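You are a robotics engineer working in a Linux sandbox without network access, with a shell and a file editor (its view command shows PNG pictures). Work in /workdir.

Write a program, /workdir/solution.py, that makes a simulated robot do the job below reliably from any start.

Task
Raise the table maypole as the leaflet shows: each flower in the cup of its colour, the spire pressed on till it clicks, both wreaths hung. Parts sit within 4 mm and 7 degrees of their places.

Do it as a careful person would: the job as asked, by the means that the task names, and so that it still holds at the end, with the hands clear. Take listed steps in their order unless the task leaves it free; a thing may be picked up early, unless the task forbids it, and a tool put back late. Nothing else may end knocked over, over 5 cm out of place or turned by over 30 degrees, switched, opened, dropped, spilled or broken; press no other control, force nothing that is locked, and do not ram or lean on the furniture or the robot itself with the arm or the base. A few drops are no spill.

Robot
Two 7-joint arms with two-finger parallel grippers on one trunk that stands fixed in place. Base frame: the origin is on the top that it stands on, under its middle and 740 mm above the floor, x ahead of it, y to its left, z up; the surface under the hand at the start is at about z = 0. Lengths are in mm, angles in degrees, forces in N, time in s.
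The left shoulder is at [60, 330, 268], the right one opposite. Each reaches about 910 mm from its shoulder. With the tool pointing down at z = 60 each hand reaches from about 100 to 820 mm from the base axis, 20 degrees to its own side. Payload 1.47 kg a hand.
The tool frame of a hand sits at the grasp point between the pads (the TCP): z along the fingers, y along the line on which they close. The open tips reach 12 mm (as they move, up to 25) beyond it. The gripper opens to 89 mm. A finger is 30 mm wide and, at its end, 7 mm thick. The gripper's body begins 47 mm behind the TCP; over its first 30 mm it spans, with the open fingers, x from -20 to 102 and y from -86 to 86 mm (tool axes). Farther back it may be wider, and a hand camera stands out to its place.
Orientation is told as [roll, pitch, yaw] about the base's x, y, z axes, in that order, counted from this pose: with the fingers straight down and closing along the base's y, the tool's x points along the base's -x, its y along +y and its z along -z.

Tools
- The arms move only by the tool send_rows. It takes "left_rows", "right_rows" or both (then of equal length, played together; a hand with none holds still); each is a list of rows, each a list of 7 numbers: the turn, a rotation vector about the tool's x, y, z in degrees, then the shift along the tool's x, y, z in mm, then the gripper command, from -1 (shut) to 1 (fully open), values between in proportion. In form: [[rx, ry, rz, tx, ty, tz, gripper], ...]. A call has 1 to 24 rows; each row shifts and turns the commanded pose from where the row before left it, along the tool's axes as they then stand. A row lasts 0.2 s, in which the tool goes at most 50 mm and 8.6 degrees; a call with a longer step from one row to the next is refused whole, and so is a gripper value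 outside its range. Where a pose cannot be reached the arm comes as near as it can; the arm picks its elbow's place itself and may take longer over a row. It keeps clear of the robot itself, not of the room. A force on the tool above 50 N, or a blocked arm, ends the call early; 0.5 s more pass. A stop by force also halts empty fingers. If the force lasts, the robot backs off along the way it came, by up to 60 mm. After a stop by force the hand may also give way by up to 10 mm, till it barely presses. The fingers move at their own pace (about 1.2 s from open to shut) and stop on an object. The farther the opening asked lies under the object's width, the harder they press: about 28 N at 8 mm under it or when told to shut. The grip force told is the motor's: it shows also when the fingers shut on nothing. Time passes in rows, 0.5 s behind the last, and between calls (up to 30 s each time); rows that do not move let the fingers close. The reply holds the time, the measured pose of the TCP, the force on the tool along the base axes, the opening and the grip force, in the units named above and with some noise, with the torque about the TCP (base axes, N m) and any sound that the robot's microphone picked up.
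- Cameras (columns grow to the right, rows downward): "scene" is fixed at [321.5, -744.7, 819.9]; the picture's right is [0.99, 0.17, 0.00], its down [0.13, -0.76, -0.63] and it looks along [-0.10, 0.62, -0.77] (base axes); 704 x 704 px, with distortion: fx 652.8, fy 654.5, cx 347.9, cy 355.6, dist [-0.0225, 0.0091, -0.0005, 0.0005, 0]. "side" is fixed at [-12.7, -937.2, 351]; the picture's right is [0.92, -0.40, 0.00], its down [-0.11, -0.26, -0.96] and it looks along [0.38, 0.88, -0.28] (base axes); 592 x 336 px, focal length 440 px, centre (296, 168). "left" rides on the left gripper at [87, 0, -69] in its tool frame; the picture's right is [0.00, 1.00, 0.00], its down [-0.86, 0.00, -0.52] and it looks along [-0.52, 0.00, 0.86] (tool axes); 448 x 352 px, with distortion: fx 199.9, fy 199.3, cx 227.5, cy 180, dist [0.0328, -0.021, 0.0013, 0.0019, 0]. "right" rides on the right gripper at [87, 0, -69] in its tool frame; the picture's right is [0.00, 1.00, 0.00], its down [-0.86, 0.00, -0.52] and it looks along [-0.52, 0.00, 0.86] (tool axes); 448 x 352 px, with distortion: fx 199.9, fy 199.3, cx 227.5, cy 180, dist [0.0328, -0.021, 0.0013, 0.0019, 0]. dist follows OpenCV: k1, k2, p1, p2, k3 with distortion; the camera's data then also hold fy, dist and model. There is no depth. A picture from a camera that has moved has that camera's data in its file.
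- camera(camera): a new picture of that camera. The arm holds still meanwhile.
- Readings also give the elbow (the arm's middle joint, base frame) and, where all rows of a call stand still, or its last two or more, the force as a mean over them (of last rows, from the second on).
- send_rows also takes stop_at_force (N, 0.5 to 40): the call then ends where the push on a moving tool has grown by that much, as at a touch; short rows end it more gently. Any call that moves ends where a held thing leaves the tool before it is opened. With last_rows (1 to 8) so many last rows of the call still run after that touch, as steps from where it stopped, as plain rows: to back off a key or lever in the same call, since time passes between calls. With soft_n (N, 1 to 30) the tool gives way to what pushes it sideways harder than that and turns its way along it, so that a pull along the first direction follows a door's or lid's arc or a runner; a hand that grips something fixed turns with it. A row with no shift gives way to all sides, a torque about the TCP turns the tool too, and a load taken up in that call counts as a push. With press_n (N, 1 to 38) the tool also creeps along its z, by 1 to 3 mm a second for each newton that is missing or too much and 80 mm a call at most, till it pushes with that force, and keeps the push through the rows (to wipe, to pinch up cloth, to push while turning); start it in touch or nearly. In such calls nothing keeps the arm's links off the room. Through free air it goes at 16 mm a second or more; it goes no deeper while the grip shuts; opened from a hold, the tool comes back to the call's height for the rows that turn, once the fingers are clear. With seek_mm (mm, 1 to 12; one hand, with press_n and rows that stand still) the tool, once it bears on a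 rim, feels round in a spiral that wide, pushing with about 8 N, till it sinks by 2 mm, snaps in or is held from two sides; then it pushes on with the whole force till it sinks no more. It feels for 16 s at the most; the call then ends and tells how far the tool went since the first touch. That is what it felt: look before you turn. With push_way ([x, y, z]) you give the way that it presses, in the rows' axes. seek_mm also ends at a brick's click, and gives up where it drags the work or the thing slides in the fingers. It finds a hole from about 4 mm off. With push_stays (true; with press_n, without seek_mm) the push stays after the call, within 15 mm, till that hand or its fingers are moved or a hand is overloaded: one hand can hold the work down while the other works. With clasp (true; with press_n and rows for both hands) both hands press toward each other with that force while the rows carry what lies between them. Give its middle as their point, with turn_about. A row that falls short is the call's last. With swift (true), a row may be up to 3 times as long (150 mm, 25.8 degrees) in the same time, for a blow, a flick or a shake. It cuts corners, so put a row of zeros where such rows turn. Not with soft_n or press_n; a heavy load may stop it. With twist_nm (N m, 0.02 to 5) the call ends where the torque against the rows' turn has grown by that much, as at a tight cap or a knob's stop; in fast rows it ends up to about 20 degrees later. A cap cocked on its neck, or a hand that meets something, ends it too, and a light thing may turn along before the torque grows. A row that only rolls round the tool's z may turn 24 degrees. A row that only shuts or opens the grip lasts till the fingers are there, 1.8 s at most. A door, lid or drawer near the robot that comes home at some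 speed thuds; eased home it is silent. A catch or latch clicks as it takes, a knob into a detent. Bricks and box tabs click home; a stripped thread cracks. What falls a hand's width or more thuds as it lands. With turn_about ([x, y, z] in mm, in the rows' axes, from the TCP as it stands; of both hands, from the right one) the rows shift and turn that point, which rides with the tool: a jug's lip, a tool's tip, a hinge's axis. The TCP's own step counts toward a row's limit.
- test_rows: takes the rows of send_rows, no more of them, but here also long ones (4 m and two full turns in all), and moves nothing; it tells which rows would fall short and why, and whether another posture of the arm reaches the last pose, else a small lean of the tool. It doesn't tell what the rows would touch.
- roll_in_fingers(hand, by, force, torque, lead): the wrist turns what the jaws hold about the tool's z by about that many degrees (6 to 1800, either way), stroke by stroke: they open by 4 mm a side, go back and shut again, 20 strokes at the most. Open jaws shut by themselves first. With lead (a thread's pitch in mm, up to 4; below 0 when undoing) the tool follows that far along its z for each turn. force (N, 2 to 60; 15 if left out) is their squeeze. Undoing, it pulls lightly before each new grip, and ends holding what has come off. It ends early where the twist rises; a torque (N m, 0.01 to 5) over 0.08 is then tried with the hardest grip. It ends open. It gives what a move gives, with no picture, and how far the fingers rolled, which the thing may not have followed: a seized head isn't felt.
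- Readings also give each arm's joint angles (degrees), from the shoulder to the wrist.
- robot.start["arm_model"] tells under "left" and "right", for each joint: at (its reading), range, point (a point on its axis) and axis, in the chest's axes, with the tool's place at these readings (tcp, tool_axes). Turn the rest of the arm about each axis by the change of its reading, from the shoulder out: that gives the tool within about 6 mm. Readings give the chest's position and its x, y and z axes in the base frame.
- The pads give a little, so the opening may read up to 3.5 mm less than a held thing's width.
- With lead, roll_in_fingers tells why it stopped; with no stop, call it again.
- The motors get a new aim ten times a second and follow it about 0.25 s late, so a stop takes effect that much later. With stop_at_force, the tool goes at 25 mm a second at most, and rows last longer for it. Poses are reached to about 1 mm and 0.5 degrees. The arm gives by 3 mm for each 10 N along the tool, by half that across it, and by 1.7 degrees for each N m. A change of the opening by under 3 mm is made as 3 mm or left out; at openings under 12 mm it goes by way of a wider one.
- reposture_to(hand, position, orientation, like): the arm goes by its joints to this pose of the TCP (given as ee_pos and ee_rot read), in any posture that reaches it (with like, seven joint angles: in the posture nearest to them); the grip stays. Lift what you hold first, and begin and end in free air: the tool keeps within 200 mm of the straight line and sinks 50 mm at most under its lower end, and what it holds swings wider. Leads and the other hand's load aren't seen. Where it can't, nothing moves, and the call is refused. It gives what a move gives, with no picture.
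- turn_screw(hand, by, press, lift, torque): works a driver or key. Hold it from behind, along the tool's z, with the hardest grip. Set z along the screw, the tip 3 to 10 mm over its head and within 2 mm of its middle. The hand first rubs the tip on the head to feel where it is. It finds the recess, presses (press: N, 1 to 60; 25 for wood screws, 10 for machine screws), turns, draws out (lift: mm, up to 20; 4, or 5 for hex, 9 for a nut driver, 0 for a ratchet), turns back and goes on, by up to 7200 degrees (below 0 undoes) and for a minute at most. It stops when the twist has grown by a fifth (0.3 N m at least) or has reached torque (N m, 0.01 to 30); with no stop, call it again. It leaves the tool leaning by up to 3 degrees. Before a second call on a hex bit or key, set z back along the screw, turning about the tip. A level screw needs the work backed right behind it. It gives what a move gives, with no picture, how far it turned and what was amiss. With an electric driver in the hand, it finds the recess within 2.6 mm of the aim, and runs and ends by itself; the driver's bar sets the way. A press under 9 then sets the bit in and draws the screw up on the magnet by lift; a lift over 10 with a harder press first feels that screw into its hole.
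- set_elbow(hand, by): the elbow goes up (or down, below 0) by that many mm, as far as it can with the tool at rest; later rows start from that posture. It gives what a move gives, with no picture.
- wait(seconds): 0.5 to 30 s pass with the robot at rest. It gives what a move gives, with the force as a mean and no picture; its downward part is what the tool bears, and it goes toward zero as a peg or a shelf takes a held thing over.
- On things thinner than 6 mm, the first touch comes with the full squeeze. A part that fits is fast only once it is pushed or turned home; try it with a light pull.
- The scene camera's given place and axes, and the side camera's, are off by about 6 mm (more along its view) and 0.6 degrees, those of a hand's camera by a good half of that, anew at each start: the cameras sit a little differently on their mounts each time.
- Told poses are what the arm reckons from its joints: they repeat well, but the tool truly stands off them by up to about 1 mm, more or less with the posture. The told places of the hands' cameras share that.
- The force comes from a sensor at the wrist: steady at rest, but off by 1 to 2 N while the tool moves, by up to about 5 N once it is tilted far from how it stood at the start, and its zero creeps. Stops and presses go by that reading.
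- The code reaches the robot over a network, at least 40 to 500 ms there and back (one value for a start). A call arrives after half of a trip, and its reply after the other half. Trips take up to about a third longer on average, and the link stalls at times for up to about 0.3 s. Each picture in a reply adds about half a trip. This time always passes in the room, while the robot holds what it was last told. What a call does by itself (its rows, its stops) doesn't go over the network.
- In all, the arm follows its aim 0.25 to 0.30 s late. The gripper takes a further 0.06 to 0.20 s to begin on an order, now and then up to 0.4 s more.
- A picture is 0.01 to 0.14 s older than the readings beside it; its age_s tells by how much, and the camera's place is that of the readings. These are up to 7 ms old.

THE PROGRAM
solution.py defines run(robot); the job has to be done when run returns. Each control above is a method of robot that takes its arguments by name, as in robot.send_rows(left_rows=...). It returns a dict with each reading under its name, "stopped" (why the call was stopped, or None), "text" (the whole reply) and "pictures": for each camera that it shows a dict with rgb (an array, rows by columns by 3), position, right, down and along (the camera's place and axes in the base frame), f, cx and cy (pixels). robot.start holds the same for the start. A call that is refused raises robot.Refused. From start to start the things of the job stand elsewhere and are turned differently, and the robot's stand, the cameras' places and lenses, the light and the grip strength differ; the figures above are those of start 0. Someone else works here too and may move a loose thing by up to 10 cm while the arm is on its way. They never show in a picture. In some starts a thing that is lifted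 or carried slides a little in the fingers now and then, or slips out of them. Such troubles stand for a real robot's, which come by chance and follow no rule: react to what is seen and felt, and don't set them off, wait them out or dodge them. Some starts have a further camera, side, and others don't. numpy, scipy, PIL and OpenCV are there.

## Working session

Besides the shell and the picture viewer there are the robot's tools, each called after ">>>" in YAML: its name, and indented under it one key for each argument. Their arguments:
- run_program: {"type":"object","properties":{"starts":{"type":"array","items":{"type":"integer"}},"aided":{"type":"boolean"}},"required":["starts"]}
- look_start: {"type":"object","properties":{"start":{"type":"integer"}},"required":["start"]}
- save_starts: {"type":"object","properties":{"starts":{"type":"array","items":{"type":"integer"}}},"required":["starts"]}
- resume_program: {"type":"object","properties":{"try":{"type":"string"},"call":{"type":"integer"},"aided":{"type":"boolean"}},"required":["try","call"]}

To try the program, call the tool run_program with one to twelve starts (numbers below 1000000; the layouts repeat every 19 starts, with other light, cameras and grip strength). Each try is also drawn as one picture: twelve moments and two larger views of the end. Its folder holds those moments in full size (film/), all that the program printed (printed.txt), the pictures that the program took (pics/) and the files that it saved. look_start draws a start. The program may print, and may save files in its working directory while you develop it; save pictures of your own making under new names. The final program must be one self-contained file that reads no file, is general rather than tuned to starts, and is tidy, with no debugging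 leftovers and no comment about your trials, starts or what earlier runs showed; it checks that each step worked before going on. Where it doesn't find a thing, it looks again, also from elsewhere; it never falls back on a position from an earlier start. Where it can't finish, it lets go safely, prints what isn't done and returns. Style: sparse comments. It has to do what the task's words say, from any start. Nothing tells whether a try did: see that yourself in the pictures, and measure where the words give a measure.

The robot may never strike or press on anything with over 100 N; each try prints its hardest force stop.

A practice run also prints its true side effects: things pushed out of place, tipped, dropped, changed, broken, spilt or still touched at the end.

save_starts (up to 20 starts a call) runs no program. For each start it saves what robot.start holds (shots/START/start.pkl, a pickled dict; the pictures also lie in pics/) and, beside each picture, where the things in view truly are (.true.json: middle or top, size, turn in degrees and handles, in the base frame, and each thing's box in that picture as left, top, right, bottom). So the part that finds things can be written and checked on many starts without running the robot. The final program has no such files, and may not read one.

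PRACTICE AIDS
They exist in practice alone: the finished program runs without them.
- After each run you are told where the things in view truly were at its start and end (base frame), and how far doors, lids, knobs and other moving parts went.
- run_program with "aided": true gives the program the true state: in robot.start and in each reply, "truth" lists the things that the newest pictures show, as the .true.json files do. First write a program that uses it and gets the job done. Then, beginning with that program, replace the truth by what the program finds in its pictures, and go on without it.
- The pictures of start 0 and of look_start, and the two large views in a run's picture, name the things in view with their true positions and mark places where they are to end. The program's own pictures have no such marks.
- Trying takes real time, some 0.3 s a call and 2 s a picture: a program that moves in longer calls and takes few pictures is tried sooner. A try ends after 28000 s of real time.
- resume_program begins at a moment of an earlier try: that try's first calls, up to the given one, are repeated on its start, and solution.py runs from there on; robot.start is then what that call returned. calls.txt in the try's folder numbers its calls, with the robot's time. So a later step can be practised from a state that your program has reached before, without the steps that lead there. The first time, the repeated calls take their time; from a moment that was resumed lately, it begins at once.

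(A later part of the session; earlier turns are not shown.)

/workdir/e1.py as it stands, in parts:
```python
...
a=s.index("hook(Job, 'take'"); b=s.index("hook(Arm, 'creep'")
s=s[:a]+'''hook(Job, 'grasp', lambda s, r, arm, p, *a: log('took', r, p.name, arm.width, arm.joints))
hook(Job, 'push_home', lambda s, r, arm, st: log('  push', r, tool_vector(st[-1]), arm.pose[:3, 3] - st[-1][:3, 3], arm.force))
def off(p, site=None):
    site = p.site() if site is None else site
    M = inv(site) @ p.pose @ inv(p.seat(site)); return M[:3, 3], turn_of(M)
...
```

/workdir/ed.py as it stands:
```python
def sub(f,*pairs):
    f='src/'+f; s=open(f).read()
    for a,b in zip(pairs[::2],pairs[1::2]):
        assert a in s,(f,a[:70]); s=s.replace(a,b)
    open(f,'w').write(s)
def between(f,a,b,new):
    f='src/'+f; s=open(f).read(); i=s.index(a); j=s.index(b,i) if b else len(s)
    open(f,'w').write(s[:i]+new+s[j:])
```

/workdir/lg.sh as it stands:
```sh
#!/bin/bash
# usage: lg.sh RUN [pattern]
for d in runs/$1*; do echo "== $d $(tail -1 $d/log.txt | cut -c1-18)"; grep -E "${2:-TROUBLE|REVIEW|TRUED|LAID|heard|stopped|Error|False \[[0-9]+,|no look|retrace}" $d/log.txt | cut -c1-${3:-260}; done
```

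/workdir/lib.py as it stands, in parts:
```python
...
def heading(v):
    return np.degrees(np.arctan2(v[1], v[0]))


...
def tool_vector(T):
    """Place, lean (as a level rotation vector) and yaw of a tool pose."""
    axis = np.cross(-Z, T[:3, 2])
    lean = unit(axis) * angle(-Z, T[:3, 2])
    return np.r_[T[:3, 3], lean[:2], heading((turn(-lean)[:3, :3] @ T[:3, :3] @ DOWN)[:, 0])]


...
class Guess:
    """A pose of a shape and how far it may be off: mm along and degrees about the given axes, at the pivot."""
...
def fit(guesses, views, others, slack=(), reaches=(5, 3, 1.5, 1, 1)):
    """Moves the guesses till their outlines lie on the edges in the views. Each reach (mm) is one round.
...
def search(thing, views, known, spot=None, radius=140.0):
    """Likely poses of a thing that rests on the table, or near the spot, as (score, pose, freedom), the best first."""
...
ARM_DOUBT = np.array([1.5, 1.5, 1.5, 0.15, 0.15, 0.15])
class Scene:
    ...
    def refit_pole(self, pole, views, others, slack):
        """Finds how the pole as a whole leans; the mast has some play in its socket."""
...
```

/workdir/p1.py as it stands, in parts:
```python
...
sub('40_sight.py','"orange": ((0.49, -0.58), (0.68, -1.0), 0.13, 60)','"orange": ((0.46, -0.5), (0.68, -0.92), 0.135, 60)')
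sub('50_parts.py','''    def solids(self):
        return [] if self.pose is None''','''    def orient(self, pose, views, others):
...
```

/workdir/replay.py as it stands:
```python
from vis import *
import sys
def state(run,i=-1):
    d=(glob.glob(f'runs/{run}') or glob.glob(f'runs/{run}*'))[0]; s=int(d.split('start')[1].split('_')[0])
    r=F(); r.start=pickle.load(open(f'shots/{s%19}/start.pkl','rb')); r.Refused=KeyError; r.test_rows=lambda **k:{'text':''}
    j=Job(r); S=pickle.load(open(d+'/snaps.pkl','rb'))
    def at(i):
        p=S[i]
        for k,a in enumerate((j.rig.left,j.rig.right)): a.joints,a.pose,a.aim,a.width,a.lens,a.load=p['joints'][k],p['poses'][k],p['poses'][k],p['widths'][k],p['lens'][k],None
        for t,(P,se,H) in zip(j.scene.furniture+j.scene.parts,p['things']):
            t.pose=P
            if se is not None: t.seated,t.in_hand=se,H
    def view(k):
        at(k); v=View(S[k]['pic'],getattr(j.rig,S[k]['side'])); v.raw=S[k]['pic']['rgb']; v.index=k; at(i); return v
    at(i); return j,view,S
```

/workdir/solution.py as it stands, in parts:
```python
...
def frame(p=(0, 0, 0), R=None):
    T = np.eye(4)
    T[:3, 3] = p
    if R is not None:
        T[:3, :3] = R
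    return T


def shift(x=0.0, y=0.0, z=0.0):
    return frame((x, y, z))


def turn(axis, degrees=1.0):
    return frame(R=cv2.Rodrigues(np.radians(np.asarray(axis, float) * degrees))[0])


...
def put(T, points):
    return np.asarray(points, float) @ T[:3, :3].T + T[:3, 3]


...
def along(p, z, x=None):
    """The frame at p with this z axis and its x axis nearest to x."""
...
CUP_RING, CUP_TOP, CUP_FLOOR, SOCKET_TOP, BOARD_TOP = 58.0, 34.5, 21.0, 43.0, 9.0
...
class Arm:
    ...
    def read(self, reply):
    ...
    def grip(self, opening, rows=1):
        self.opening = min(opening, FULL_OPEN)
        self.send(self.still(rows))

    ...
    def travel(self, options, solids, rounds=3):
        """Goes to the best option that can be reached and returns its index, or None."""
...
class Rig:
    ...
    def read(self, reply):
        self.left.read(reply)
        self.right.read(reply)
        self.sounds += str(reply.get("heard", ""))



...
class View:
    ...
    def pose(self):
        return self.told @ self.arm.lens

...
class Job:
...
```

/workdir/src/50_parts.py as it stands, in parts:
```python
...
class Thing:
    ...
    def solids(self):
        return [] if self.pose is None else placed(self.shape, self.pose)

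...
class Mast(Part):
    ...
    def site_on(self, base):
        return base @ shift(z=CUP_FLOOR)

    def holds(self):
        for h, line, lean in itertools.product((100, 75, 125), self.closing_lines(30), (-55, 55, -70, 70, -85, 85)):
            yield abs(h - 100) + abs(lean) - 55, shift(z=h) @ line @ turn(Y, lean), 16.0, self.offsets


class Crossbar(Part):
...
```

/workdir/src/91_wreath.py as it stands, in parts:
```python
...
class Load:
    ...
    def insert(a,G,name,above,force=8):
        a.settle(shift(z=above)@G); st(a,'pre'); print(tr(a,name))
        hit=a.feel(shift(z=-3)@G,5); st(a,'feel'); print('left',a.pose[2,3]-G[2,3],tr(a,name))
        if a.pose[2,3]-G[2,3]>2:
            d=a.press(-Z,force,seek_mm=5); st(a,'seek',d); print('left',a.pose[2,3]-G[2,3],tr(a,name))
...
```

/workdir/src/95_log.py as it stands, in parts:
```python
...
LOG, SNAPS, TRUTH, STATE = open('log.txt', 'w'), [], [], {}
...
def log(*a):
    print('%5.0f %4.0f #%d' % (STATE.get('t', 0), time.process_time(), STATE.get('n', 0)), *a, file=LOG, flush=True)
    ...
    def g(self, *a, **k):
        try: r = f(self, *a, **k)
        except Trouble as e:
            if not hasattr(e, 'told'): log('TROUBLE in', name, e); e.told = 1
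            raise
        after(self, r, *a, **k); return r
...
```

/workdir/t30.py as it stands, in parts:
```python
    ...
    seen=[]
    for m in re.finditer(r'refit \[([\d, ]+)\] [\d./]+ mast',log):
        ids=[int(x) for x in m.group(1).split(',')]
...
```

```bash
cd /workdir; export OMP_NUM_THREADS=1; cat > /tmp/e.py <<'EOF'
import sys; sys.path.insert(0,'/workdir')
from ed import *
sub('50_parts.py','''        return base @ shift(z=CUP_FLOOR)

''','''        return base @ shift(z=CUP_FLOOR)

    def settle(self):
        super().settle()
        self.pose = along(self.pose[:3, 3], self.pose[:3, 2], self.base.pose[:3, 0])

''')
EOF
python /tmp/e.py; cat build.py; cat > src/96_fault.py <<'EOF'


ATTEMPTS = 24
_grasp, DROPPED = Job.grasp, set()
def faulty(self, arm, part, onward=None):
    ok = _grasp(self, arm, part, onward)
    if 'dice' not in STATE: STATE['dice'] = np.random.default_rng(int(abs(self.rig.robot.start['left_ee_pos'][0]) * 10))
    d, key = STATE['dice'], type(part)
    if ok and onward == self.seat_options and key not in DROPPED and (key is not Flower or d.random() < 0.25):
        DROPPED.add(key)
        if d.random() < 0.5 or key is Flower:
            for _ in range(8):
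                goal = frame(put(turn(Z, d.uniform(0, 360)), (d.uniform(40, 100), 0, 15))) @ arm.aim
                if arm.travel([(0, goal, [])], self.scene.solids(), rounds=1) is not None: break
        log('FAULT drop', part.name, arm.pose[:3, 3])
        arm.grip(part.width + 25, rows=3)
        arm.grip(0)
    return ok
Job.grasp = faulty
EOF
python build.py 95_log.py 96_fault.py; tail -22 solution.py | head -5; python -c "import ast;ast.parse(open('/workdir/solution.py').read())"
```

```text
import sys,glob
parts=sorted(glob.glob('src/[1-8]*.py'))+[f'src/{a}' for a in sys.argv[1:]]
open('solution.py','w').write(''.join(open(p).read() for p in parts).rstrip()+'\n')
    try: _run(Tap(robot))
    except Exception: log(traceback.format_exc()); raise
    finally: pickle.dump(SNAPS, open('snaps.pkl', 'wb'))
```

>>> run_program:
  starts: [38,42,46,47,43,49]
  aided: true

```text
start 38: the program ran to its end; ended at 1456 s after 974 calls; force stops 0; side effects: none; picture: runs/023_start38/film.png
truly, at the start (base frame, mm): maypole foot middle [313.0, -76.0, 22.0], turned 79.0 degrees; white wooden flower middle [472.0, 136.0, 32.0], turned 175.0 degrees; blue wooden flower middle [259.0, 147.0, 32.0], turned -122.0 degrees; yellow wooden flower middle [322.0, 152.0, 32.0], turned -62.0 degrees; red wooden flower middle [211.0, 353.0, 9.0], turned 8.0 degrees; purple wooden flower middle [368.0, 129.0, 32.0], turned -93.0 degrees; orange wooden flower middle [477.0, 211.0, 32.0], turned 131.0 degrees; pink wooden flower middle [200.0, 85.0, 32.0], turned 28.0 degrees; maypole mast middle [226.0, -418.0, 25.0], turned -180.0 degrees; crossbar middle [295.0, -415.0, 45.0], turned -90.0 degrees; wooden wreath middle [385.0, -360.0, 37.0],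 turned -90.0 degrees; wooden wreath middle [385.0, -470.0, 37.0], turned -90.0 degrees; maypole spire middle [332.0, 312.0, 18.0], turned 94.0 degrees; flower board middle [340.0, 185.0, 12.0], turned -90.0 degrees; maypole leaflet middle [596.0, -115.0, 133.0], turned -90.0 degrees; pole board middle [340.0, -415.0, 27.0], turned -90.0 degrees
truly, at the end (base frame, mm): maypole foot middle [313.0, -76.0, 22.0], turned 79.0 degrees; white wooden flower middle [370.0, -87.0, 44.0], turned 139.0 degrees; blue wooden flower middle [357.0, -39.0, 44.0], turned -41.0 degrees; yellow wooden flower middle [311.0, -18.0, 44.0], turned -101.0 degrees; red wooden flower middle [266.0, -41.0, 44.0], turned -102.0 degrees; purple wooden flower middle [257.0, -91.0, 44.0], turned -41.0 degrees; orange wooden flower middle [290.0, -129.0, 44.0], turned -162.0 degrees; pink wooden flower middle [340.0, -127.0, 44.0], turned 19.0 degrees; maypole mast middle [313.0, -76.0, 124.0], turned 78.0 degrees; crossbar middle [313.0, -76.0, 187.0], turned 79.0 degrees; wooden wreath middle [299.0, -156.0, 147.0], turned 79.0 degrees; wooden wreath middle [327.0, 3.0, 147.0], turned -100.0 degrees; maypole spire middle [313.0, -76.0, 253.0], turned -27.0 degrees; pole board middle [341.0, -415.0, 27.0], turned -90.0 degrees; flower board middle [340.0, 185.0, 12.0], turned -90.0 degrees
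truly, parts that move: left sixth garden window turns from 0 (shut) to 70 (open) degrees: 0 at the start, 0 to 0 on the way, 0 at the end; right fifth garden window turns from 0 (shut) to 70 (open) degrees: 0 at the start, 0 to 0 on the way, 0 at the end; cake box left front ear turns from 90 (shut) to 0 (open) degrees: -0 at the start, -0 to -0 on the way, -0 at the end; cake box front wall turns from 90 (shut) to 0 (open) degrees: -0 at the start, -0 to -0 on the way, -0 at the end
the orange flower slipped from the fingers
the mast slipped from the fingers
the crossbar slipped from the fingers
the spire slipped from the fingers
the wreath slipped from the fingers
The maypole stands.

start 42: the program ran to its end; ended at 1452 s after 988 calls; force stops 0; side effects: none; picture: runs/023_start42/film.png
truly, at the start (base frame, mm): maypole foot middle [278.0, -9.0, 22.0], turned -119.0 degrees; white wooden flower middle [407.0, 376.0, 32.0], turned 146.0 degrees; blue wooden flower middle [237.0, 241.0, 32.0], turned -90.0 degrees; yellow wooden flower middle [350.0, 221.0, 32.0], turned 83.0 degrees; red wooden flower middle [148.0, 231.0, 23.0], turned -175.0 degrees; purple wooden flower middle [325.0, 161.0, 32.0], turned -95.0 degrees; orange wooden flower middle [496.0, 227.0, 32.0], turned -82.0 degrees; pink wooden flower middle [166.0, 382.0, 23.0], turned 124.0 degrees; maypole mast middle [238.0, -332.0, 25.0], turned -180.0 degrees; crossbar middle [307.0, -329.0, 45.0], turned -90.0 degrees; wooden wreath middle [396.0, -273.0, 37.0], turned -90.0 degrees; wooden wreath middle [397.0, -383.0, 37.0], turned -90.0 degrees; maypole spire middle [473.0, 289.0, 19.0], turned 5.0 degrees; maypole leaflet middle [606.0, -26.0, 133.0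], turned -90.0 degrees; pole board middle [352.0, -329.0, 27.0], turned -89.0 degrees; flower board middle [347.0, 271.0, 12.0], turned -90.0 degrees
truly, at the end (base frame, mm): maypole foot middle [278.0, -9.0, 22.0], turned -119.0 degrees; white wooden flower middle [228.0, 19.0, 44.0], turned 60.0 degrees; blue wooden flower middle [224.0, -31.0, 44.0], turned -119.0 degrees; yellow wooden flower middle [262.0, -65.0, 44.0], turned 0.0 degrees; red wooden flower middle [311.0, -57.0, 44.0], turned -120.0 degrees; purple wooden flower middle [336.0, -12.0, 44.0], turned -119.0 degrees; orange wooden flower middle [317.0, 34.0, 44.0], turned -118.0 degrees; pink wooden flower middle [268.0, 48.0, 44.0], turned 61.0 degrees; maypole mast middle [278.0, -9.0, 124.0], turned -119.0 degrees; crossbar middle [279.0, -9.0, 187.0], turned -119.0 degrees; wooden wreath middle [318.0, 59.0, 147.0], turned -120.0 degrees; wooden wreath middle [239.0, -81.0, 147.0], turned -119.0 degrees; maypole spire middle [278.0, -9.0, 253.0], turned -27.0 degrees; pole board middle [352.0, -329.0, 27.0], turned -89.0 degrees; flower board middle [347.0, 271.0, 12.0], turned -90.0 degrees
truly, parts that move: left sixth garden window turns from 0 (shut) to 70 (open) degrees: 0 at the start, 0 to 0 on the way, 0 at the end; right fifth garden window turns from 0 (shut) to 70 (open) degrees: 0 at the start, 0 to 0 on the way, 0 at the end; cake box left side turns from 90 (shut) to 0 (open) degrees: 0 at the start, 0 to 0 on the way, 0 at the end; cake box left back ear turns from 90 (shut) to 0 (open) degrees: 0 at the start, 0 to 0 on the way, 0 at the end
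the white flower slipped from the fingers
the mast slipped from the fingers
the crossbar slipped from the fingers
the spire slipped from the fingers
the wreath slipped from the fingers
The maypole stands.

start 46: the program ran to its end; ended at 1577 s after 971 calls; force stops 0; side effects: none; picture: runs/023_start46/film.png
truly, at the start (base frame, mm): maypole foot middle [359.0, -167.0, 22.0], turned 139.0 degrees; white wooden flower middle [500.0, 93.0, 32.0], turned -157.0 degrees; blue wooden flower middle [397.0, 67.0, 32.0], turned -73.0 degrees; yellow wooden flower middle [333.0, 74.0, 32.0], turned 82.0 degrees; red wooden flower middle [239.0, 276.0, 32.0], turned -117.0 degrees; purple wooden flower middle [297.0, 134.0, 32.0], turned 121.0 degrees; orange wooden flower middle [430.0, 210.0, 32.0], turned 21.0 degrees; pink wooden flower middle [307.0, 0.0, 32.0], turned -24.0 degrees; maypole mast middle [276.0, -468.0, 25.0], turned -180.0 degrees; crossbar middle [345.0, -465.0, 45.0], turned -90.0 degrees; wooden wreath middle [435.0, -410.0, 37.0], turned -90.0 degrees; wooden wreath middle [435.0, -520.0, 37.0], turned -90.0 degrees; maypole spire middle [405.0, 267.0, 19.0], turned 168.0 degrees; flower board middle [390.0, 135.0, 12.0], turned -90.0 degrees; maypole leaflet middle [646.0, -165.0, 133.0], turned -90.0 degrees; pole board middle [390.0, -465.0, 27.0], turned -90.0 degrees
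truly, at the end (base frame, mm): maypole foot middle [359.0, -167.0, 22.0], turned 139.0 degrees; white wooden flower middle [397.0, -123.0, 44.0], turned -160.0 degrees; blue wooden flower middle [348.0, -110.0, 44.0], turned -41.0 degrees; yellow wooden flower middle [307.0, -140.0, 44.0], turned 79.0 degrees; red wooden flower middle [306.0, -191.0, 44.0], turned -160.0 degrees; purple wooden flower middle [344.0, -223.0, 44.0], turned 79.0 degrees; orange wooden flower middle [393.0, -213.0, 44.0], turned -41.0 degrees; pink wooden flower middle [417.0, -169.0, 44.0], turned -100.0 degrees; maypole mast middle [359.0, -167.0, 124.0], turned -41.0 degrees; crossbar middle [359.0, -167.0, 187.0], turned 139.0 degrees; wooden wreath middle [418.0, -220.0, 147.0], turned -41.0 degrees; wooden wreath middle [299.0, -115.0, 147.0], turned -41.0 degrees; maypole spire middle [359.0, -167.0, 253.0], turned -147.0 degrees; pole board middle [390.0, -465.0, 27.0], turned -90.0 degrees
truly, parts that move: left sixth garden window turns from 0 (shut) to 70 (open) degrees: 0 at the start, 0 to 0 on the way, 0 at the end; right fifth garden window turns from 0 (shut) to 70 (open) degrees: 0 at the start, 0 to 0 on the way, 0 at the end; cake box left side turns from 90 (shut) to 0 (open) degrees: 0 at the start, 0 to 0 on the way, 0 at the end; cake box back wall turns from 90 (shut) to 0 (open) degrees: -0 at the start, -0 to -0 on the way, -0 at the end
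the white flower slipped from the fingers
the mast slipped from the fingers
the crossbar slipped from the fingers
the fingers could not get to the crossbar
the spire slipped from the fingers
the wreath slipped from the fingers
The maypole stands.

start 47: the program ran to its end; ended at 3731 s after 2194 calls; force stops 0; side effects: none; picture: runs/023_start47/film.png
truly, at the start (base frame, mm): maypole foot middle [338.0, -62.0, 22.0], turned -92.0 degrees; white wooden flower middle [501.0, 303.0, 32.0], turned -79.0 degrees; blue wooden flower middle [411.0, 168.0, 32.0], turned -38.0 degrees; yellow wooden flower middle [403.0, 112.0, 32.0], turned -157.0 degrees; red wooden flower middle [272.0, 376.0, 32.0], turned 14.0 degrees; purple wooden flower middle [308.0, 209.0, 32.0], turned 170.0 degrees; orange wooden flower middle [490.0, 189.0, 32.0], turned -112.0 degrees; pink wooden flower middle [189.0, 249.0, 23.0], turned 141.0 degrees; maypole mast middle [276.0, -368.0, 25.0], turned -180.0 degrees; crossbar middle [345.0, -365.0, 45.0], turned -90.0 degrees; wooden wreath middle [435.0, -310.0, 37.0], turned -90.0 degrees; wooden wreath middle [435.0, -420.0, 37.0], turned -90.0 degrees; maypole spire middle [410.0, 388.0, 15.0], turned 88.0 degrees; maypole leaflet middle [646.0, -65.0, 133.0], turned -90.0 degrees; flower board middle [390.0, 235.0, 12.0], turned -90.0 degrees; pole board middle [390.0, -365.0, 27.0], turned -90.0 degrees
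truly, at the end (base frame, mm): maypole foot middle [338.0, -62.0, 22.0], turned -92.0 degrees; white wooden flower middle [280.0, -60.0, 44.0], turned -151.0 degrees; blue wooden flower middle [300.0, -106.0, 44.0], turned -32.0 degrees; yellow wooden flower middle [349.0, -119.0, 44.0], turned 148.0 degrees; red wooden flower middle [389.0, -89.0, 44.0], turned 28.0 degrees; purple wooden flower middle [391.0, -38.0, 44.0], turned 88.0 degrees; orange wooden flower middle [352.0, -6.0, 44.0], turned 149.0 degrees; pink wooden flower middle [304.0, -15.0, 44.0], turned -152.0 degrees; maypole mast middle [139.0, -350.0, 8.0], turned 180.0 degrees; crossbar middle [345.0, -365.0, 45.0], turned -90.0 degrees; wooden wreath middle [435.0, -310.0, 37.0], turned -90.0 degrees; wooden wreath middle [435.0, -420.0, 37.0], turned -90.0 degrees; maypole spire middle [410.0, 388.0, 15.0], turned 91.0 degrees; pole board middle [390.0, -365.0, 27.0], turned -90.0 degrees; flower board middle [390.0, 235.0, 12.0], turned -90.0 degrees
truly, parts that move: cake box left back ear turns from 90 (shut) to 0 (open) degrees: 0 at the start, 0 to 0 on the way, 0 at the end; right fifth garden window turns from 0 (shut) to 70 (open) degrees: 0 at the start, 0 to 0 on the way, 0 at the end; cake box left side turns from 90 (shut) to 0 (open) degrees: 0 at the start, 0 to 0 on the way, 0 at the end
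the orange flower slipped from the fingers
the mast slipped from the fingers
no way to take the mast
no way to take the mast
no way to take the mast
no way to take the mast
no way to take the mast
no way to take the mast
no way to take the mast
no way to take the mast
no way to take the mast
no way to take the mast
no way to take the mast
no way to take the mast
no way to take the mast
no way to take the mast
no way to take the mast
no way to take the mast
no way to take the mast
no way to take the mast
no way to take the mast
no way to take the mast
no way to take the mast
no way to take the mast
Not done: mast, crossbar, spire, wreath, wreath, the spire's click

start 43: the program ran to its end; ended at 2248 s after 1277 calls; force stops 0; side effects: none; picture: runs/023_start43/film.png
truly, at the start (base frame, mm): maypole foot middle [303.0, -106.0, 22.0], turned 109.0 degrees; white wooden flower middle [388.0, 353.0, 10.0], turned -2.0 degrees; blue wooden flower middle [379.0, 83.0, 32.0], turned 134.0 degrees; yellow wooden flower middle [331.0, 69.0, 32.0], turned 94.0 degrees; red wooden flower middle [203.0, 168.0, 9.0], turned -65.0 degrees; purple wooden flower middle [376.0, 133.0, 32.0], turned -101.0 degrees; orange wooden flower middle [460.0, 279.0, 32.0], turned -45.0 degrees; pink wooden flower middle [219.0, 258.0, 23.0], turned -95.0 degrees; maypole mast middle [276.0, -418.0, 25.0], turned -180.0 degrees; crossbar middle [345.0, -415.0, 45.0], turned -90.0 degrees; wooden wreath middle [435.0, -360.0, 37.0], turned -90.0 degrees; wooden wreath middle [435.0, -470.0, 37.0], turned -90.0 degrees; maypole spire middle [405.0, 211.0, 19.0], turned 149.0 degrees; flower board middle [390.0, 185.0, 12.0], turned -90.0 degrees; maypole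 leaflet middle [646.0, -115.0, 133.0], turned -90.0 degrees; pole board middle [390.0, -415.0, 27.0], turned -90.0 degrees
truly, at the end (base frame, mm): maypole foot middle [303.0, -106.0, 22.0], turned 109.0 degrees; white wooden flower middle [357.0, -87.0, 44.0], turned 108.0 degrees; blue wooden flower middle [322.0, -51.0, 44.0], turned 109.0 degrees; yellow wooden flower middle [272.0, -57.0, 44.0], turned 49.0 degrees; red wooden flower middle [245.0, -100.0, 44.0], turned 110.0 degrees; purple wooden flower middle [261.0, -147.0, 44.0], turned -131.0 degrees; orange wooden flower middle [309.0, -164.0, 44.0], turned -141.0 degrees; pink wooden flower middle [352.0, -137.0, 44.0], turned -71.0 degrees; maypole mast middle [302.0, -107.0, 124.0], turned 109.0 degrees; crossbar middle [303.0, -106.0, 187.0], turned 110.0 degrees; wooden wreath middle [330.0, -182.0, 147.0], turned -159.0 degrees; wooden wreath middle [276.0, -32.0, 147.0], turned 110.0 degrees; maypole spire middle [302.0, -107.0, 253.0], turned -111.0 degrees; pole board middle [390.0, -415.0, 27.0], turned -90.0 degrees; flower board middle [390.0, 185.0, 12.0], turned -90.0 degrees
truly, parts that move: right fifth garden window turns from 0 (shut) to 70 (open) degrees: 0 at the start, 0 to 0 on the way, 0 at the end; cake box left back ear turns from 90 (shut) to 0 (open) degrees: 0 at the start, 0 to 0 on the way, 0 at the end; cake box left front ear turns from 90 (shut) to 0 (open) degrees: -0 at the start, -0 to -0 on the way, -0 at the end; cake box left side turns from 90 (shut) to 0 (open) degrees: 0 at the start, 0 to 0 on the way, 0 at the end; left sixth garden window turns from 0 (shut) to 70 (open) degrees: 0 at the start, 0 to 0 on the way, 0 at the end; cake box back wall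 turns from 90 (shut) to 0 (open) degrees: -0 at the start, -0 to -0 on the way, -0 at the end
the white flower slipped from the fingers
the blue flower slipped from the fingers
the red flower slipped from the fingers
the mast slipped from the fingers
the crossbar slipped from the fingers
the spire slipped from the fingers
the wreath slipped from the fingers
Not done: orange flower

start 49: the program ran to its end; ended at 1513 s after 1199 calls; force stops 0; side effects: none; picture: runs/023_start49/film.png
truly, at the start (base frame, mm): maypole foot middle [327.0, -66.0, 22.0], turned -167.0 degrees; white wooden flower middle [445.0, 335.0, 32.0], turned -173.0 degrees; blue wooden flower middle [325.0, 207.0, 32.0], turned -115.0 degrees; yellow wooden flower middle [358.0, 113.0, 32.0], turned 14.0 degrees; red wooden flower middle [236.0, 317.0, 32.0], turned -18.0 degrees; purple wooden flower middle [382.0, 197.0, 32.0], turned 14.0 degrees; orange wooden flower middle [435.0, 190.0, 32.0], turned -72.0 degrees; pink wooden flower middle [250.0, 221.0, 32.0], turned 44.0 degrees; maypole mast middle [276.0, -368.0, 25.0], turned -180.0 degrees; crossbar middle [345.0, -365.0, 45.0], turned -90.0 degrees; wooden wreath middle [435.0, -310.0, 37.0], turned -90.0 degrees; wooden wreath middle [435.0, -420.0, 37.0], turned -90.0 degrees; maypole spire middle [433.0, 280.0, 19.0], turned 171.0 degrees; flower board middle [390.0, 235.0, 12.0], turned -90.0 degrees; maypole leaflet middle [646.0, -65.0, 133.0], turned -90.0 degrees; pole board middle [390.0, -365.0, 27.0], turned -90.0 degrees
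truly, at the end (base frame, mm): maypole foot middle [325.0, -65.0, 22.0], turned -166.0 degrees; white wooden flower middle [311.0, -9.0, 44.0], turned 134.0 degrees; blue wooden flower middle [273.0, -42.0, 44.0], turned -106.0 degrees; yellow wooden flower middle [274.0, -92.0, 44.0], turned 74.0 degrees; red wooden flower middle [313.0, -122.0, 44.0], turned -45.0 degrees; purple wooden flower middle [362.0, -110.0, 44.0], turned -46.0 degrees; orange wooden flower middle [383.0, -64.0, 44.0], turned -46.0 degrees; pink wooden flower middle [360.0, -19.0, 44.0], turned 14.0 degrees; maypole mast middle [325.0, -66.0, 124.0], turned -166.0 degrees; crossbar middle [325.0, -65.0, 187.0], turned -166.0 degrees; wooden wreath middle [403.0, -46.0, 147.0], turned -87.0 degrees; wooden wreath middle [248.0, -85.0, 147.0], turned 14.0 degrees; maypole spire middle [325.0, -66.0, 253.0], turned -176.0 degrees; pole board middle [390.0, -365.0, 27.0], turned -90.0 degrees; flower board middle [390.0, 235.0, 12.0], turned -90.0 degrees
truly, parts that move: right fifth garden window turns from 0 (shut) to 70 (open) degrees: 0 at the start, 0 to 0 on the way, 0 at the end; cake box left side turns from 90 (shut) to 0 (open) degrees: 0 at the start, 0 to 0 on the way, 0 at the end; cake box front wall turns from 90 (shut) to 0 (open) degrees: -0 at the start, -0 to -0 on the way, -0 at the end; cake box back wall turns from 90 (shut) to 0 (open) degrees: -0 at the start, -0 to -0 on the way, -0 at the end; cake box lid turns from 90 (shut) to 0 (open) degrees: 0 at the start, 0 to 0 on the way, 0 at the end; left sixth garden window turns from 0 (shut) to 70 (open) degrees: 0 at the start, 0 to 0 on the way, 0 at the end; cake box left back ear turns from 90 (shut) to 0 (open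) degrees: 0 at the start, 0 to 0 on the way, 0 at the end
the mast slipped from the fingers
the mast would not go in
the crossbar slipped from the fingers
the spire slipped from the fingers
the wreath slipped from the fingers
the right arm was stopped: stopped in row 2 (right hand): the held thing left the tool; the commanded pose is now the measured one
The maypole stands.
```

```bash
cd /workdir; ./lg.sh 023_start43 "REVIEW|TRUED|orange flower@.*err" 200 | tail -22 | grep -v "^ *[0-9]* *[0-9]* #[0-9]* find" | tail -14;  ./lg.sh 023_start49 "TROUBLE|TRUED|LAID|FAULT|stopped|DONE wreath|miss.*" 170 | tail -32
```

```text
 1963  280 #1152 TRUED crossbar
 1988  290 #1168   refit [225, 226, 227, 228] 0.90/320 orange flower@[ 310. -163.   44.] err[1.  0.6 0.3] tilt 0.4/0 yaw -140/-141.0 [0.3 0.4]
 1988  290 #1168 REVIEW whi[0 0 0]3 blu[0 0 1]0 yel[0 0 0]1 red[0 0 0]1 pur[0 0 1]1 ora[0 0 0]10 pin[0 0 0]0 mas[0 0 0]0 cro[-1  0 -1]0 spi[ 0  1 -1]0 wre[ 0 -1  0]1 wre[-1  1  1]1
 2008  294 #1177   refit [229, 230, 231] 0.85/280 orange flower@[ 310. -164.   44.] err[1.2 0.4 0.5] tilt 0.4/0 yaw -140/-141.0 [0.3 0.2]
 2044  307 #1191   refit [232, 233, 234] 0.87/279 orange flower@[ 310. -164.   44.] err[ 0.9 -0.3  0.2] tilt 0.5/0 yaw -140/-141.0 [0.3 0.5]
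 2060  316 #1194 TRUED orange flower
 2088  326 #1207   refit [235, 236, 237, 238] 0.86/235 orange flower@[ 311. -163.   44.] err[1.6 0.6 0.5] tilt 0.5/0 yaw -140/-141.0 [0.3 1. ]
 2088  326 #1207 REVIEW whi[0 0 0]4 blu[0 0 1]0 yel[0 0 0]1 red[0 0 0]0 pur[0 0 1]1 ora[0 0 0]10 pin[0 0 0]1 mas[0 0 0]0 cro[ 0  0 -1]0 spi[-1  0 -1]0 wre[-1  0  0]2 wre[-1  1  0]1
 2150  332 #1235 TRUED white flower
 2167  335 #1246   refit [243, 244, 245] 0.88/237 orange flower@[ 311. -163.   44.] err[1.5 0.5 0.2] tilt 0.3/0 yaw -141/-141.0 [0.3 0.4]
 2198  348 #1259   refit [246, 247, 248] 0.86/244 orange flower@[ 310. -164.   44.] err[0.8 0.1 0.3] tilt 0.5/0 yaw -141/-141.0 [0.5 0.9]
 2214  356 #1262 TRUED orange flower
 2234  366 #1274   refit [249, 250, 251, 252] 0.85/306 orange flower@[ 310. -163.   44.] err[1.2 0.6 0.3] tilt 0.3/0 yaw -140/-141.0 [0.2 1.8]
 2234  366 #1274 REVIEW whi[0 0 0]1 blu[0 0 1]0 yel[0 0 0]0 red[0 0 1]0 pur[0 0 0]1 ora[0 0 0]9 pin[0 0 0]1 mas[0 0 0]0 cro[-1  0 -1]1 spi[-1  0 -1]0 wre[ 0 -1  0]2 wre[-1  1  0]1
  603  101 #515   miss False [ 0.   1.1 36.7] [ 0.4  0.  -0.1]
  611  103 #524   miss False [ 0.3  0.9 36.5] [ 0.4  0.  -0.2]
  629  106 #535   miss False [ 0.3  1.4 35.9] [ 0.4  0.1 -0.3]
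  637  109 #544   miss False [ 0.4  1.3 36.3] [ 0.4  0.1 -0.2]
  637  109 #544 TROUBLE in work the mast would not go in
  658  109 #552 LAID ASIDE [418.4  21.9  70.7]
  717  118 #613   miss True [ 0.4 -0.4 36.2] [-0.   0.3  1.4]
  731  118 #623   miss True [-0.3  0.1 -0.8] [0.1 0.3 0.7]
  770  122 #657 FAULT drop crossbar [ 344.6 -364.4  132.9]
  773  122 #659 TROUBLE in work the crossbar slipped from the fingers
  842  135 #718   miss True [ 3.5 -0.  37.6] [-1.4  0.4  1.5]
  857  137 #728   miss True [ -7.6 -10.4  -0.9] [ 4.  -3.   0.2]
  869  141 #738   miss True [ 8.2 11.4 37.4] [-3.1  2.9 -0.1]
  880  146 #747   miss True [ 0.8  0.8 38. ] [0.1 0.2 0.2]
  893  147 #754   miss True [ 0.5 -0.3 -0.8] [ 0.4  0.5 -0.1]
  934  153 #792 FAULT drop spire [527.1 282.1 110.6]
  938  153 #794 TROUBLE in work the spire slipped from the fingers
 1011  171 #858   miss True [-2.1  0.5 29. ] [ 0.9 -0.1 -0.5]
 1023  174 #865   miss False [0.6 0.6 2.2] [-0.1 -0.5 -0.1]
 1101  183 #928 FAULT drop wreath [ 350.6 -295.6  134.4]
 1105  183 #930 TROUBLE in work the wreath slipped from the fingers
 1106  183 #932    stopped send_rows stopped in row 2 (right hand): the held thing left the tool; the commanded pose is now the measured one
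 1106  183 #932 TROUBLE in review the right arm was stopped: stopped in row 2 (right hand): the held thing left the tool; the commanded pose is now the measured one
 1176  199 #986   miss True [ -0.2 -35.6  11.3] [-0.6  1.6  0.4]
 1189  202 #993   miss True [ 0.3 -3.   2.8] [-0.3  0.3 -1. ]
 1197  205 #998 DONE wreath [-1.4 -0.9  2.1] [-1.5 -3.4 -0.4]
 1279  230 #1061   miss True [ -0.5 -36.1  12.9] [-0.9 -0.6  0.5]
 1293  232 #1068   miss True [-0.7 -1.   1.1] [ 0.7  0.  -0.7]
 1299  235 #1073 DONE wreath [-1.3 -3.7  0.6] [ 2.  -0.  -1.9]
 1380  255 #1117 TRUED pink flower
 1422  262 #1145 TRUED crossbar
 1484  279 #1183 TRUED white flower
```

```bash
cd /workdir; python - <<'EOF'
import re,glob,numpy as np
rows=[]
for f in sorted(glob.glob('runs/02[023]*/log.txt')):
    L=open(f).read().split('\n'); last={}
    for i,l in enumerate(L):
        m=re.search(r'find (\w+) flower True .*?(\d\.\d\d) (\d\.\d\d) .*tilt ([\d.]+)/(\S+) yaw (\S+)/(\S+)',l)
        if m: last[m[1]]=((float(m[6])-float(m[7])+30)%60-30,m[5],m[3])
        m=re.search(r'grip \w+ \((\d+), .*array\(\[(.*?)\]\), array',l)
        if m: g=[float(x) for x in m[2].split(',')]
        m=re.search(r'took True (\w+) flower (\S+)',l)
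        if m: w=m[2]
        m=re.search(r'DONE (\w+) flower \[.*?\] \[(.*?)\]',l)
        if m:
            yz=float(m[2].split()[2]); rows.append((abs(yz),f[5:17],m[1],w,yz,last.get(m[1]),round(np.hypot(g[3],g[4]))))
print(len(rows),'abs yaw pct',np.percentile([r[0] for r in rows],[50,75,90,95]).round(1))
for r in sorted(rows,reverse=True)[:12]: print(*r[1:])
import collections
print(collections.Counter(r[3] for r in rows).most_common(8))
EOF
grep -E "orange" runs/023_start43/log.txt | head -9 | cut -c1-190; grep -E "REVIEW" runs/02[23]*/log.txt | grep -E "(whi|blu|yel|red|pur|ora|pin)\[[^]]*\]([5-9]|[1-9][0-9])" | cut -c1-150 | awk '!s[$1]++'
```

```text
152 abs yaw pct [0.4 0.7 1.  1.4]
020_start16/ orange 24.8 -9.2 (0.0, '0', '0.90') 0
023_start43/ orange 25.1 -8.3 (0.0, '0', '0.90') 1
020_start14/ orange 25.3 6.6 (0.0, '0', '0.90') 0
022_start36/ red 25.3 2.5 (0.0, '0', '0.92') 40
020_start15/ pink 24.8 -1.6 (0.0, '0', '0.92') 20
023_start38/ red 25.2 -1.5 (-15.0, '76', '0.83') 36
020_start3/l blue 24.8 1.5 (-1.0, '0', '0.93') 21
020_start13/ purple 25.3 -1.5 (1.0, '0', '0.91') 1
023_start38/ pink 25.2 1.4 (0.0, '0', '0.94') 20
023_start43/ red 25.1 1.3 (14.0, '76', '0.87') 56
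022_start35/ red 24.9 1.1 (0.0, '0', '0.93') 20
022_start31/ purple 25.2 -1.1 (1.0, '0', '0.95') 0
[('24.8', 56), ('25.2', 27), ('24.7', 15), ('25.1', 14), ('25.3', 14), ('25.0', 13), ('24.9', 11), ('25.4', 2)]
  103   38 #72 find orange flower True [16, 17, 18, 19] 0.56 0.86 orange flower@[461. 280.  32.] err[0.8 0.5 0. ] tilt 1.1/0 yaw -104/-45.0
  582   81 #350 find orange flower True [65, 66, 67] 0.63 0.90 orange flower@[460. 279.  32.] err[ 0.2 -0.1  0.4] tilt 0.9/0 yaw -45/-45.0
  602   83 #361 took True orange flower 25.1 [ -19.5   -2.5   26.8  139.3    1.6   43.8 -129. ]
  607   84 #364   refit [69] 0.46/104 orange flower@[ 309. -165.   72.] err[ 1.4 -1.9 -1.4] tilt 0.2/1 yaw -131/-142.0 [1.8 0.3]
  621   84 #373   refit [70] 0.33/93 orange flower@[ 310. -164.   43.] err[ 0.8 -1.3 -1.5] tilt 0.1/2 yaw -131/-141.0 [0.8 0.2]
  627   84 #377   refit [71] 0.79/89 orange flower@[ 310. -164.   44.] err[0.5 0.2 0.2] tilt 0.3/0 yaw -139/-141.0 [0.3 8.3]
  627   84 #377 DONE orange flower [-0.1 -0.3 -0.2] [-0.3 -0.  -8.3]
  994  115 #614   refit [109, 110, 111, 112] 0.83/371 orange flower@[ 310. -164.   44.] err[1.2 0.4 0.4] tilt 0.6/0 yaw -141/-141.0 [0.6 1.7]
 1167  134 #721   refit [131, 132, 133, 134] 0.86/340 orange flower@[ 310. -164.   44.] err[1.5 0.4 0.2] tilt 0.2/0 yaw -141/-141.0 [0.2 0.4]
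runs/023_start43/log.txt:  994  115 #614 REVIEW whi[0 0 0]0 blu[-1  0  1]10 yel[0 0 0]0 red[0 0 0]1 pur[0 0 1]1 ora[0 0 0]10 pin[0 0 0]1
runs/023_start49/log.txt:  677  112 #568 REVIEW whi[-1  0  1]1 blu[-1  0  1]1 yel[ 0 -1  1]1 red[0 0 1]1 pur[0 0 1]1 ora[-1  1  0]1 pin[-1  0  1]10
```

```bash
cd /workdir; export OMP_NUM_THREADS=1; cat > t33.py <<'EOF'
from replay import *
np.set_printoptions(precision=1,suppress=True,linewidth=200)
j,view,S=state('023_start43',68); sc=j.scene; p=sc.flowers[5]
v=view(68); g=Guess(p.shape,p.pose,(0.8,0.8,0.3,0.3,0.3,1)); fit([g],[v],sc.solids(p),reaches=(3,1.5,1))
print(heading(p.pose[:3,0]),heading(g.pose[:3,0]),g.match,g.total)
for k in (67,68,69,70,71):
    print(k,tool_vector(S[k]['poses'][0]),[(t['centre'],t['yaw'],t['tilt']) for t in S[k]['truth'] if 'orange' in t['name']])
ims=[]
for k in (68,69,70,71):
    v=view(k); ims.append(cv2.resize(np.ascontiguousarray(v.raw[130:270,157:297]),None,fx=2.5,fy=2.5,interpolation=cv2.INTER_CUBIC))
cv2.imwrite('v/a.png',np.hstack(ims)[...,::-1])
EOF
python t33.py; sed -n '/#350/,/#364/p' runs/023_start43/log.txt | cut -c1-170
```

```text
-45.4880760303839 -45.320470800760546 0.8796296296296297 103
67 [487.3 374.9 123.2   0.1  -0.2  30.1] [([460.0, 279.0, 32.0], -45.0, 0)]
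68 [460.7 277.6 117.2   0.2   0.8  44.4] [([460.0, 279.0, 32.0], -45.0, 0)]
69 [ 308.1 -162.9  100.4   -0.1   -0.   -40.9] [([308.0, -163.0, 73.0], -142.0, 1)]
70 [ 308.5 -162.4   71.4   -0.1    0.1  -40.4] [([309.0, -163.0, 44.0], -141.0, 2)]
71 [ 308.2 -162.4  118.8   -0.1   -0.   -40.3] [([309.0, -164.0, 44.0], -141.0, 0)]
  582   81 #350 find orange flower True [65, 66, 67] 0.63 0.90 orange flower@[460. 279.  32.] err[ 0.2 -0.1  0.4] tilt 0.9/0 yaw -45/-45.0
  582   82 #350 find white flower True [65, 66, 67] 0.70 0.88 white flower@[461. 332.  13.] err[0.6 0.1 0.1] tilt 91.1/90 yaw -139/1.0
  582   83 #352 grip left (0, 25.5, np.float64(39.5), array([460.7, 278.8,  61.4,   0.2,   0.9,  44.5]), array([ 0. ,  0. , 22.8]))
  598   83 #359    creep False [-0.6 -0.2 -0.1]
  602   83 #361 took True orange flower 25.1 [ -19.5   -2.5   26.8  139.3    1.6   43.8 -129. ]
  607   84 #364   refit [69] 0.68/365 foot@[ 303. -106.   22.] err[ 0.  -0.3 -0.2] tilt 0.0/0 yaw 109/109.0 [0.1 0. ]
```

View /workdir/v/a.png

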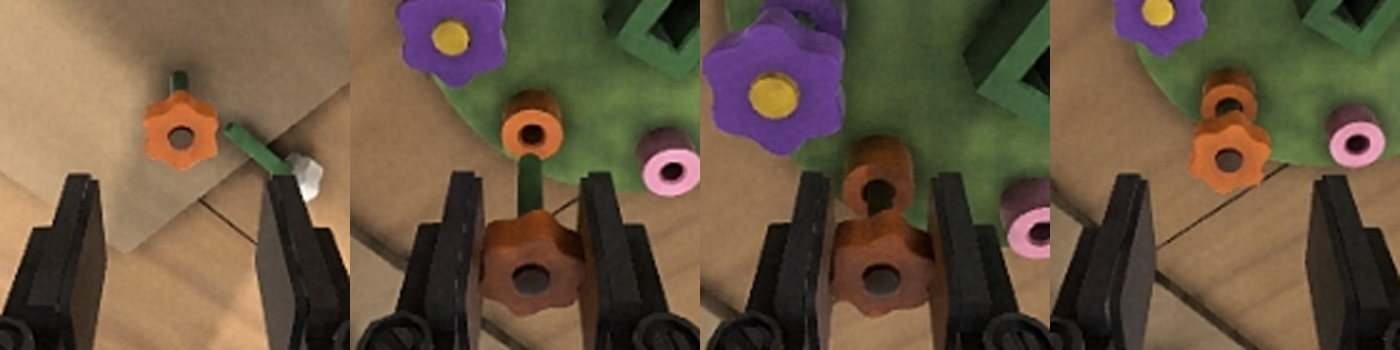

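```bash
cd /workdir; export OMP_NUM_THREADS=1; sed -n '/FAULT drop mast/,/#506 /p' runs/023_start49/log.txt | grep -vE "flower@|REVIEW" | cut -c1-175 | head -14; echo ...; sed -n '/FAULT drop crossbar/,/#747 /p' runs/023_start49/log.txt | grep -vE "flower@|REVIEW|foot@" | cut -c1-175 | tail -21
```

```text
  492   85 #426 FAULT drop mast [ 232.3 -439.   115.8]
  495   85 #428 TROUBLE in work the mast slipped from the fingers
  516   88 #444   refit [78, 79, 80, 81] 0.78/1400 foot@[327. -66.  22.] err[ 0.2  0.2 -0.4] tilt 0.0/0 yaw -167/-167.0 [0.3 0.1]
  524   88 #447    reposture left
  540   89 #458 find mast False [82, 83, 84] 0.03 0.13 mast@[ 232. -438.   95.] err[104.3   1.8  87.4] tilt 90.0/90 yaw 0/178.0
  548   91 #467 find mast True [85, 86, 87] 0.52 0.80 mast@[ 128. -439.    8.] err[ 0.2  0.9 -0.3] tilt 90.1/90 yaw 178/178.0
  556   93 #476 find mast True [88, 89, 90] 0.51 0.73 mast@[ 128. -439.    8.] err[0.5 1.2 0.2] tilt 89.9/90 yaw 179/178.0
  556   93 #479 grip right (207, 16.0, np.float64(30.0), array([ 127.7, -466.7,   31.7,   34.9,   -0.9,  -91.5]), array([15.5, -0. , 39.5]))
  569   94 #486    creep False [-0.  -0.4 -0.2]
  572   94 #488 took True mast 15.6 [ -19.1  -35.8  -62.1  161.8  -18.    72.7 -144. ]
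  585   95 #497   regain [ 0.  0. -0.] 0.0
  585   96 #497   refit [94, 92, 93] 0.67/848 foot@[327. -65.  22.] err[ 0.4  1.  -0.5] tilt 0.0/0 yaw -167/-167.0 [0.8 0. ]
  585   96 #497   refit [94, 92, 93] 0.11/305 mast@[326. -64. 158.] err[15.5  5.7 -8.1] tilt 0.2/44 yaw -167/-165.0 [7.6 2.7]
  585   96 #497   miss False [ 1.8 -0.9 34.4] [ 0.1 -0.1  0.4]
...
  773  122 #659 TROUBLE in work the crossbar slipped from the fingers
  789  126 #674   refit [129, 130, 131, 132] 0.58/567 mast@[325. -65. 123.] err[ 0.1 -0.2 -0.7] tilt 0.2/0 yaw -164/-166.0 [0.8 1.3]
  806  128 #686 find crossbar True [133, 134, 135] 0.66 0.91 crossbar@[ 351. -365.   44.] err[-0.4 -0.2 -0.9] tilt 0.7/0 yaw -78/-78.0
  814  130 #695 find crossbar True [136, 137, 138] 0.64 0.92 crossbar@[ 351. -365.   44.] err[-0.4 -0.3 -0.8] tilt 0.7/0 yaw -78/-78.0
  814  131 #699 grip right (10, 17.5, np.float64(31.5), array([ 351. , -365.2,   78.2,   -0.2,    0.7,  -78.1]), array([ 0. ,  2.7, 23.6]))
  828  131 #707    creep False [ 0.1  0.2 -0.4]
  831  131 #709 took True crossbar 18.0 [ -17.   -27.9   10.8  159.4    6.2   48.9 -113.6]
  842  134 #718   regain [ 0.3 -0.7 -0.4] 1.0193131069091605
  842  135 #718   refit [142, 140, 141] 0.49/252 mast@[326. -64. 124.] err[ 0.6  0.7 -0.4] tilt 0.4/0 yaw -166/-166.0 [0.2 0.5]
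  842  135 #718   refit [142, 140, 141] 0.81/527 crossbar@[323. -64. 225.] err[0.5 0.8 0.2] tilt 1.1/0 yaw -164/-164.0 [0.5 0.1]
  842  135 #718   miss True [ 3.5 -0.  37.6] [-1.4  0.4  1.5]
  854  135 #725    creep False [-0.8  0.   0.1]
  857  135 #726   push True [ 325.7  -63.9  221.5   -1.4    0.1 -165.8] [ 0.3  0.6 -0.5] [-0.2 -0.2  0.8]
  857  137 #728   refit [144, 143] 0.55/105 mast@[323. -71. 123.] err[-2.  -6.  -0.6] tilt 3.9/0 yaw -166/-166.0 [0.2 0.6]
  857  137 #728   refit [144, 143] 0.75/329 crossbar@[326. -64. 187.] err[0.7 0.3 0.2] tilt 1.2/2 yaw -166/-166.0 [0.5 0.7]
  857  137 #728   miss True [ -7.6 -10.4  -0.9] [ 4.  -3.   0.2]
  869  140 #738   regain [ 0.5 -0.3  1. ] 0.38449763748311455
  869  141 #738   refit [147, 145, 146] 0.55/329 mast@[325. -65. 123.] err[ 0.2 -0.2 -0.6] tilt 0.3/0 yaw -166/-166.0 [0.7 0.1]
  869  141 #738   refit [147, 145, 146] 0.79/518 crossbar@[320. -77. 225.] err[ 0.4  0.7 -0.1] tilt 4.1/4 yaw -166/-166.0 [0.5 0.1]
  869  141 #738   miss True [ 8.2 11.4 37.4] [-3.1  2.9 -0.1]
  880  144 #747   regain [-0.2 -0.   0.3] 0.26612330068403295
```

```bash
cd /workdir; export OMP_NUM_THREADS=1; cat > t34.py <<'EOF'
from replay import *
import lib, re
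np.set_printoptions(precision=1,suppress=True,linewidth=200)
_fit=lib.fit; rec=[]
def spy(gs,*a,**k):
    r=_fit(gs,*a,**k)
    if len(gs)==2 and gs[0].doubt[3]==3 and gs[0].doubt[0]==0.5: rec.append(gs[0])
    return r
lib.fit=spy
for run in sys.argv[1:]:
    log=open(glob.glob(f'runs/{run}')[0]+'/log.txt').read(); seen=[]
    for m in re.finditer(r'refit \[([\d, ]+)\] [\d./]+ mast',log):
        ids=[int(x) for x in m.group(1).split(',')]
        if ids in seen: continue
        seen.append(ids)
        j,view,S=state(run,max(ids)); sc=j.scene
        if not sc.mast.seated: continue
        vs=[view(k) for k in ids]; rec.clear()
        pole=[p for p in (sc.mast,sc.bar,sc.spire) if p.seated]
        slack=[([v],ARM_DOUBT) for v in vs if v.arm is not vs[0].arm]
        sc.refit_pole(pole,vs,sc.solids(sc.foot,*pole),slack)
        tr=[t for k in ids for t in S[k]['truth'] if 'mast' in t['name']]
        if not tr: continue
        e=np.array([np.linalg.norm((put(g.pose,(0,0,102.5))-tr[0]['centre'])[:2]) for g in rec]); mt=np.array([g.match for g in rec])
        if np.ptp(e)>1.5 and (e[0]>2 or e[mt.argmax()]>2): print(run[-7:],ids,len(pole),'err',e,'match',np.round(mt*100).astype(int),'n',[g.total for g in rec],flush=True)
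EOF
timeout 560 python t34.py 023_start49 020_start3 020_start17 023_start43 022_start26 2>&1 | sed 's/np.int64//g' | cut -c1-200
```

```text
start49 [142, 140, 141] 1 err [2.5 2.5 6.  0.3 5.8 2.8] match [24 25 24 23 20 25] n [(493), (490), (497), (498), (490), (490)]
start49 [144, 143] 1 err [1.2 1.3 5.4 1.1 7.4 5.4] match [28 27 29 27 33 29] n [(258), (258), (231), (261), (202), (228)]
start49 [152, 151] 1 err [0.9 0.9 8.3 0.8 9.6 8.1] match [7 7 7 6 8 6] n [(291), (291), (223), (294), (232), (297)]
_start3 [92, 91] 1 err [0.9 1.  7.3 0.8 4.  1.2] match [26 27 26 26 31 27] n [(265), (265), (236), (269), (234), (263)]
start17 [109, 108] 1 err [0.8 0.8 1.  0.9 6.2 0.8] match [21 21 21 21 25 21] n [(262), (262), (262), (262), (209), (263)]
start43 [211, 212, 213] 3 err [1.2 3.  7.7 1.1 1.1 6. ] match [31 37 28 31 29 28] n [(34), (33), (34), (34), (33), (31)]
start43 [239, 240, 241] 3 err [1.6 1.7 7.8 2.4 1.2 1.7] match [49 50 49 56 43 53] n [(92), (87), (107), (83), (122), (90)]
start26 [93, 92] 1 err [ 0.4  0.4 10.   0.5  5.4  0.5] match [23 22 27 23 23 22] n [(261), (261), (198), (261), (232), (263)]
```

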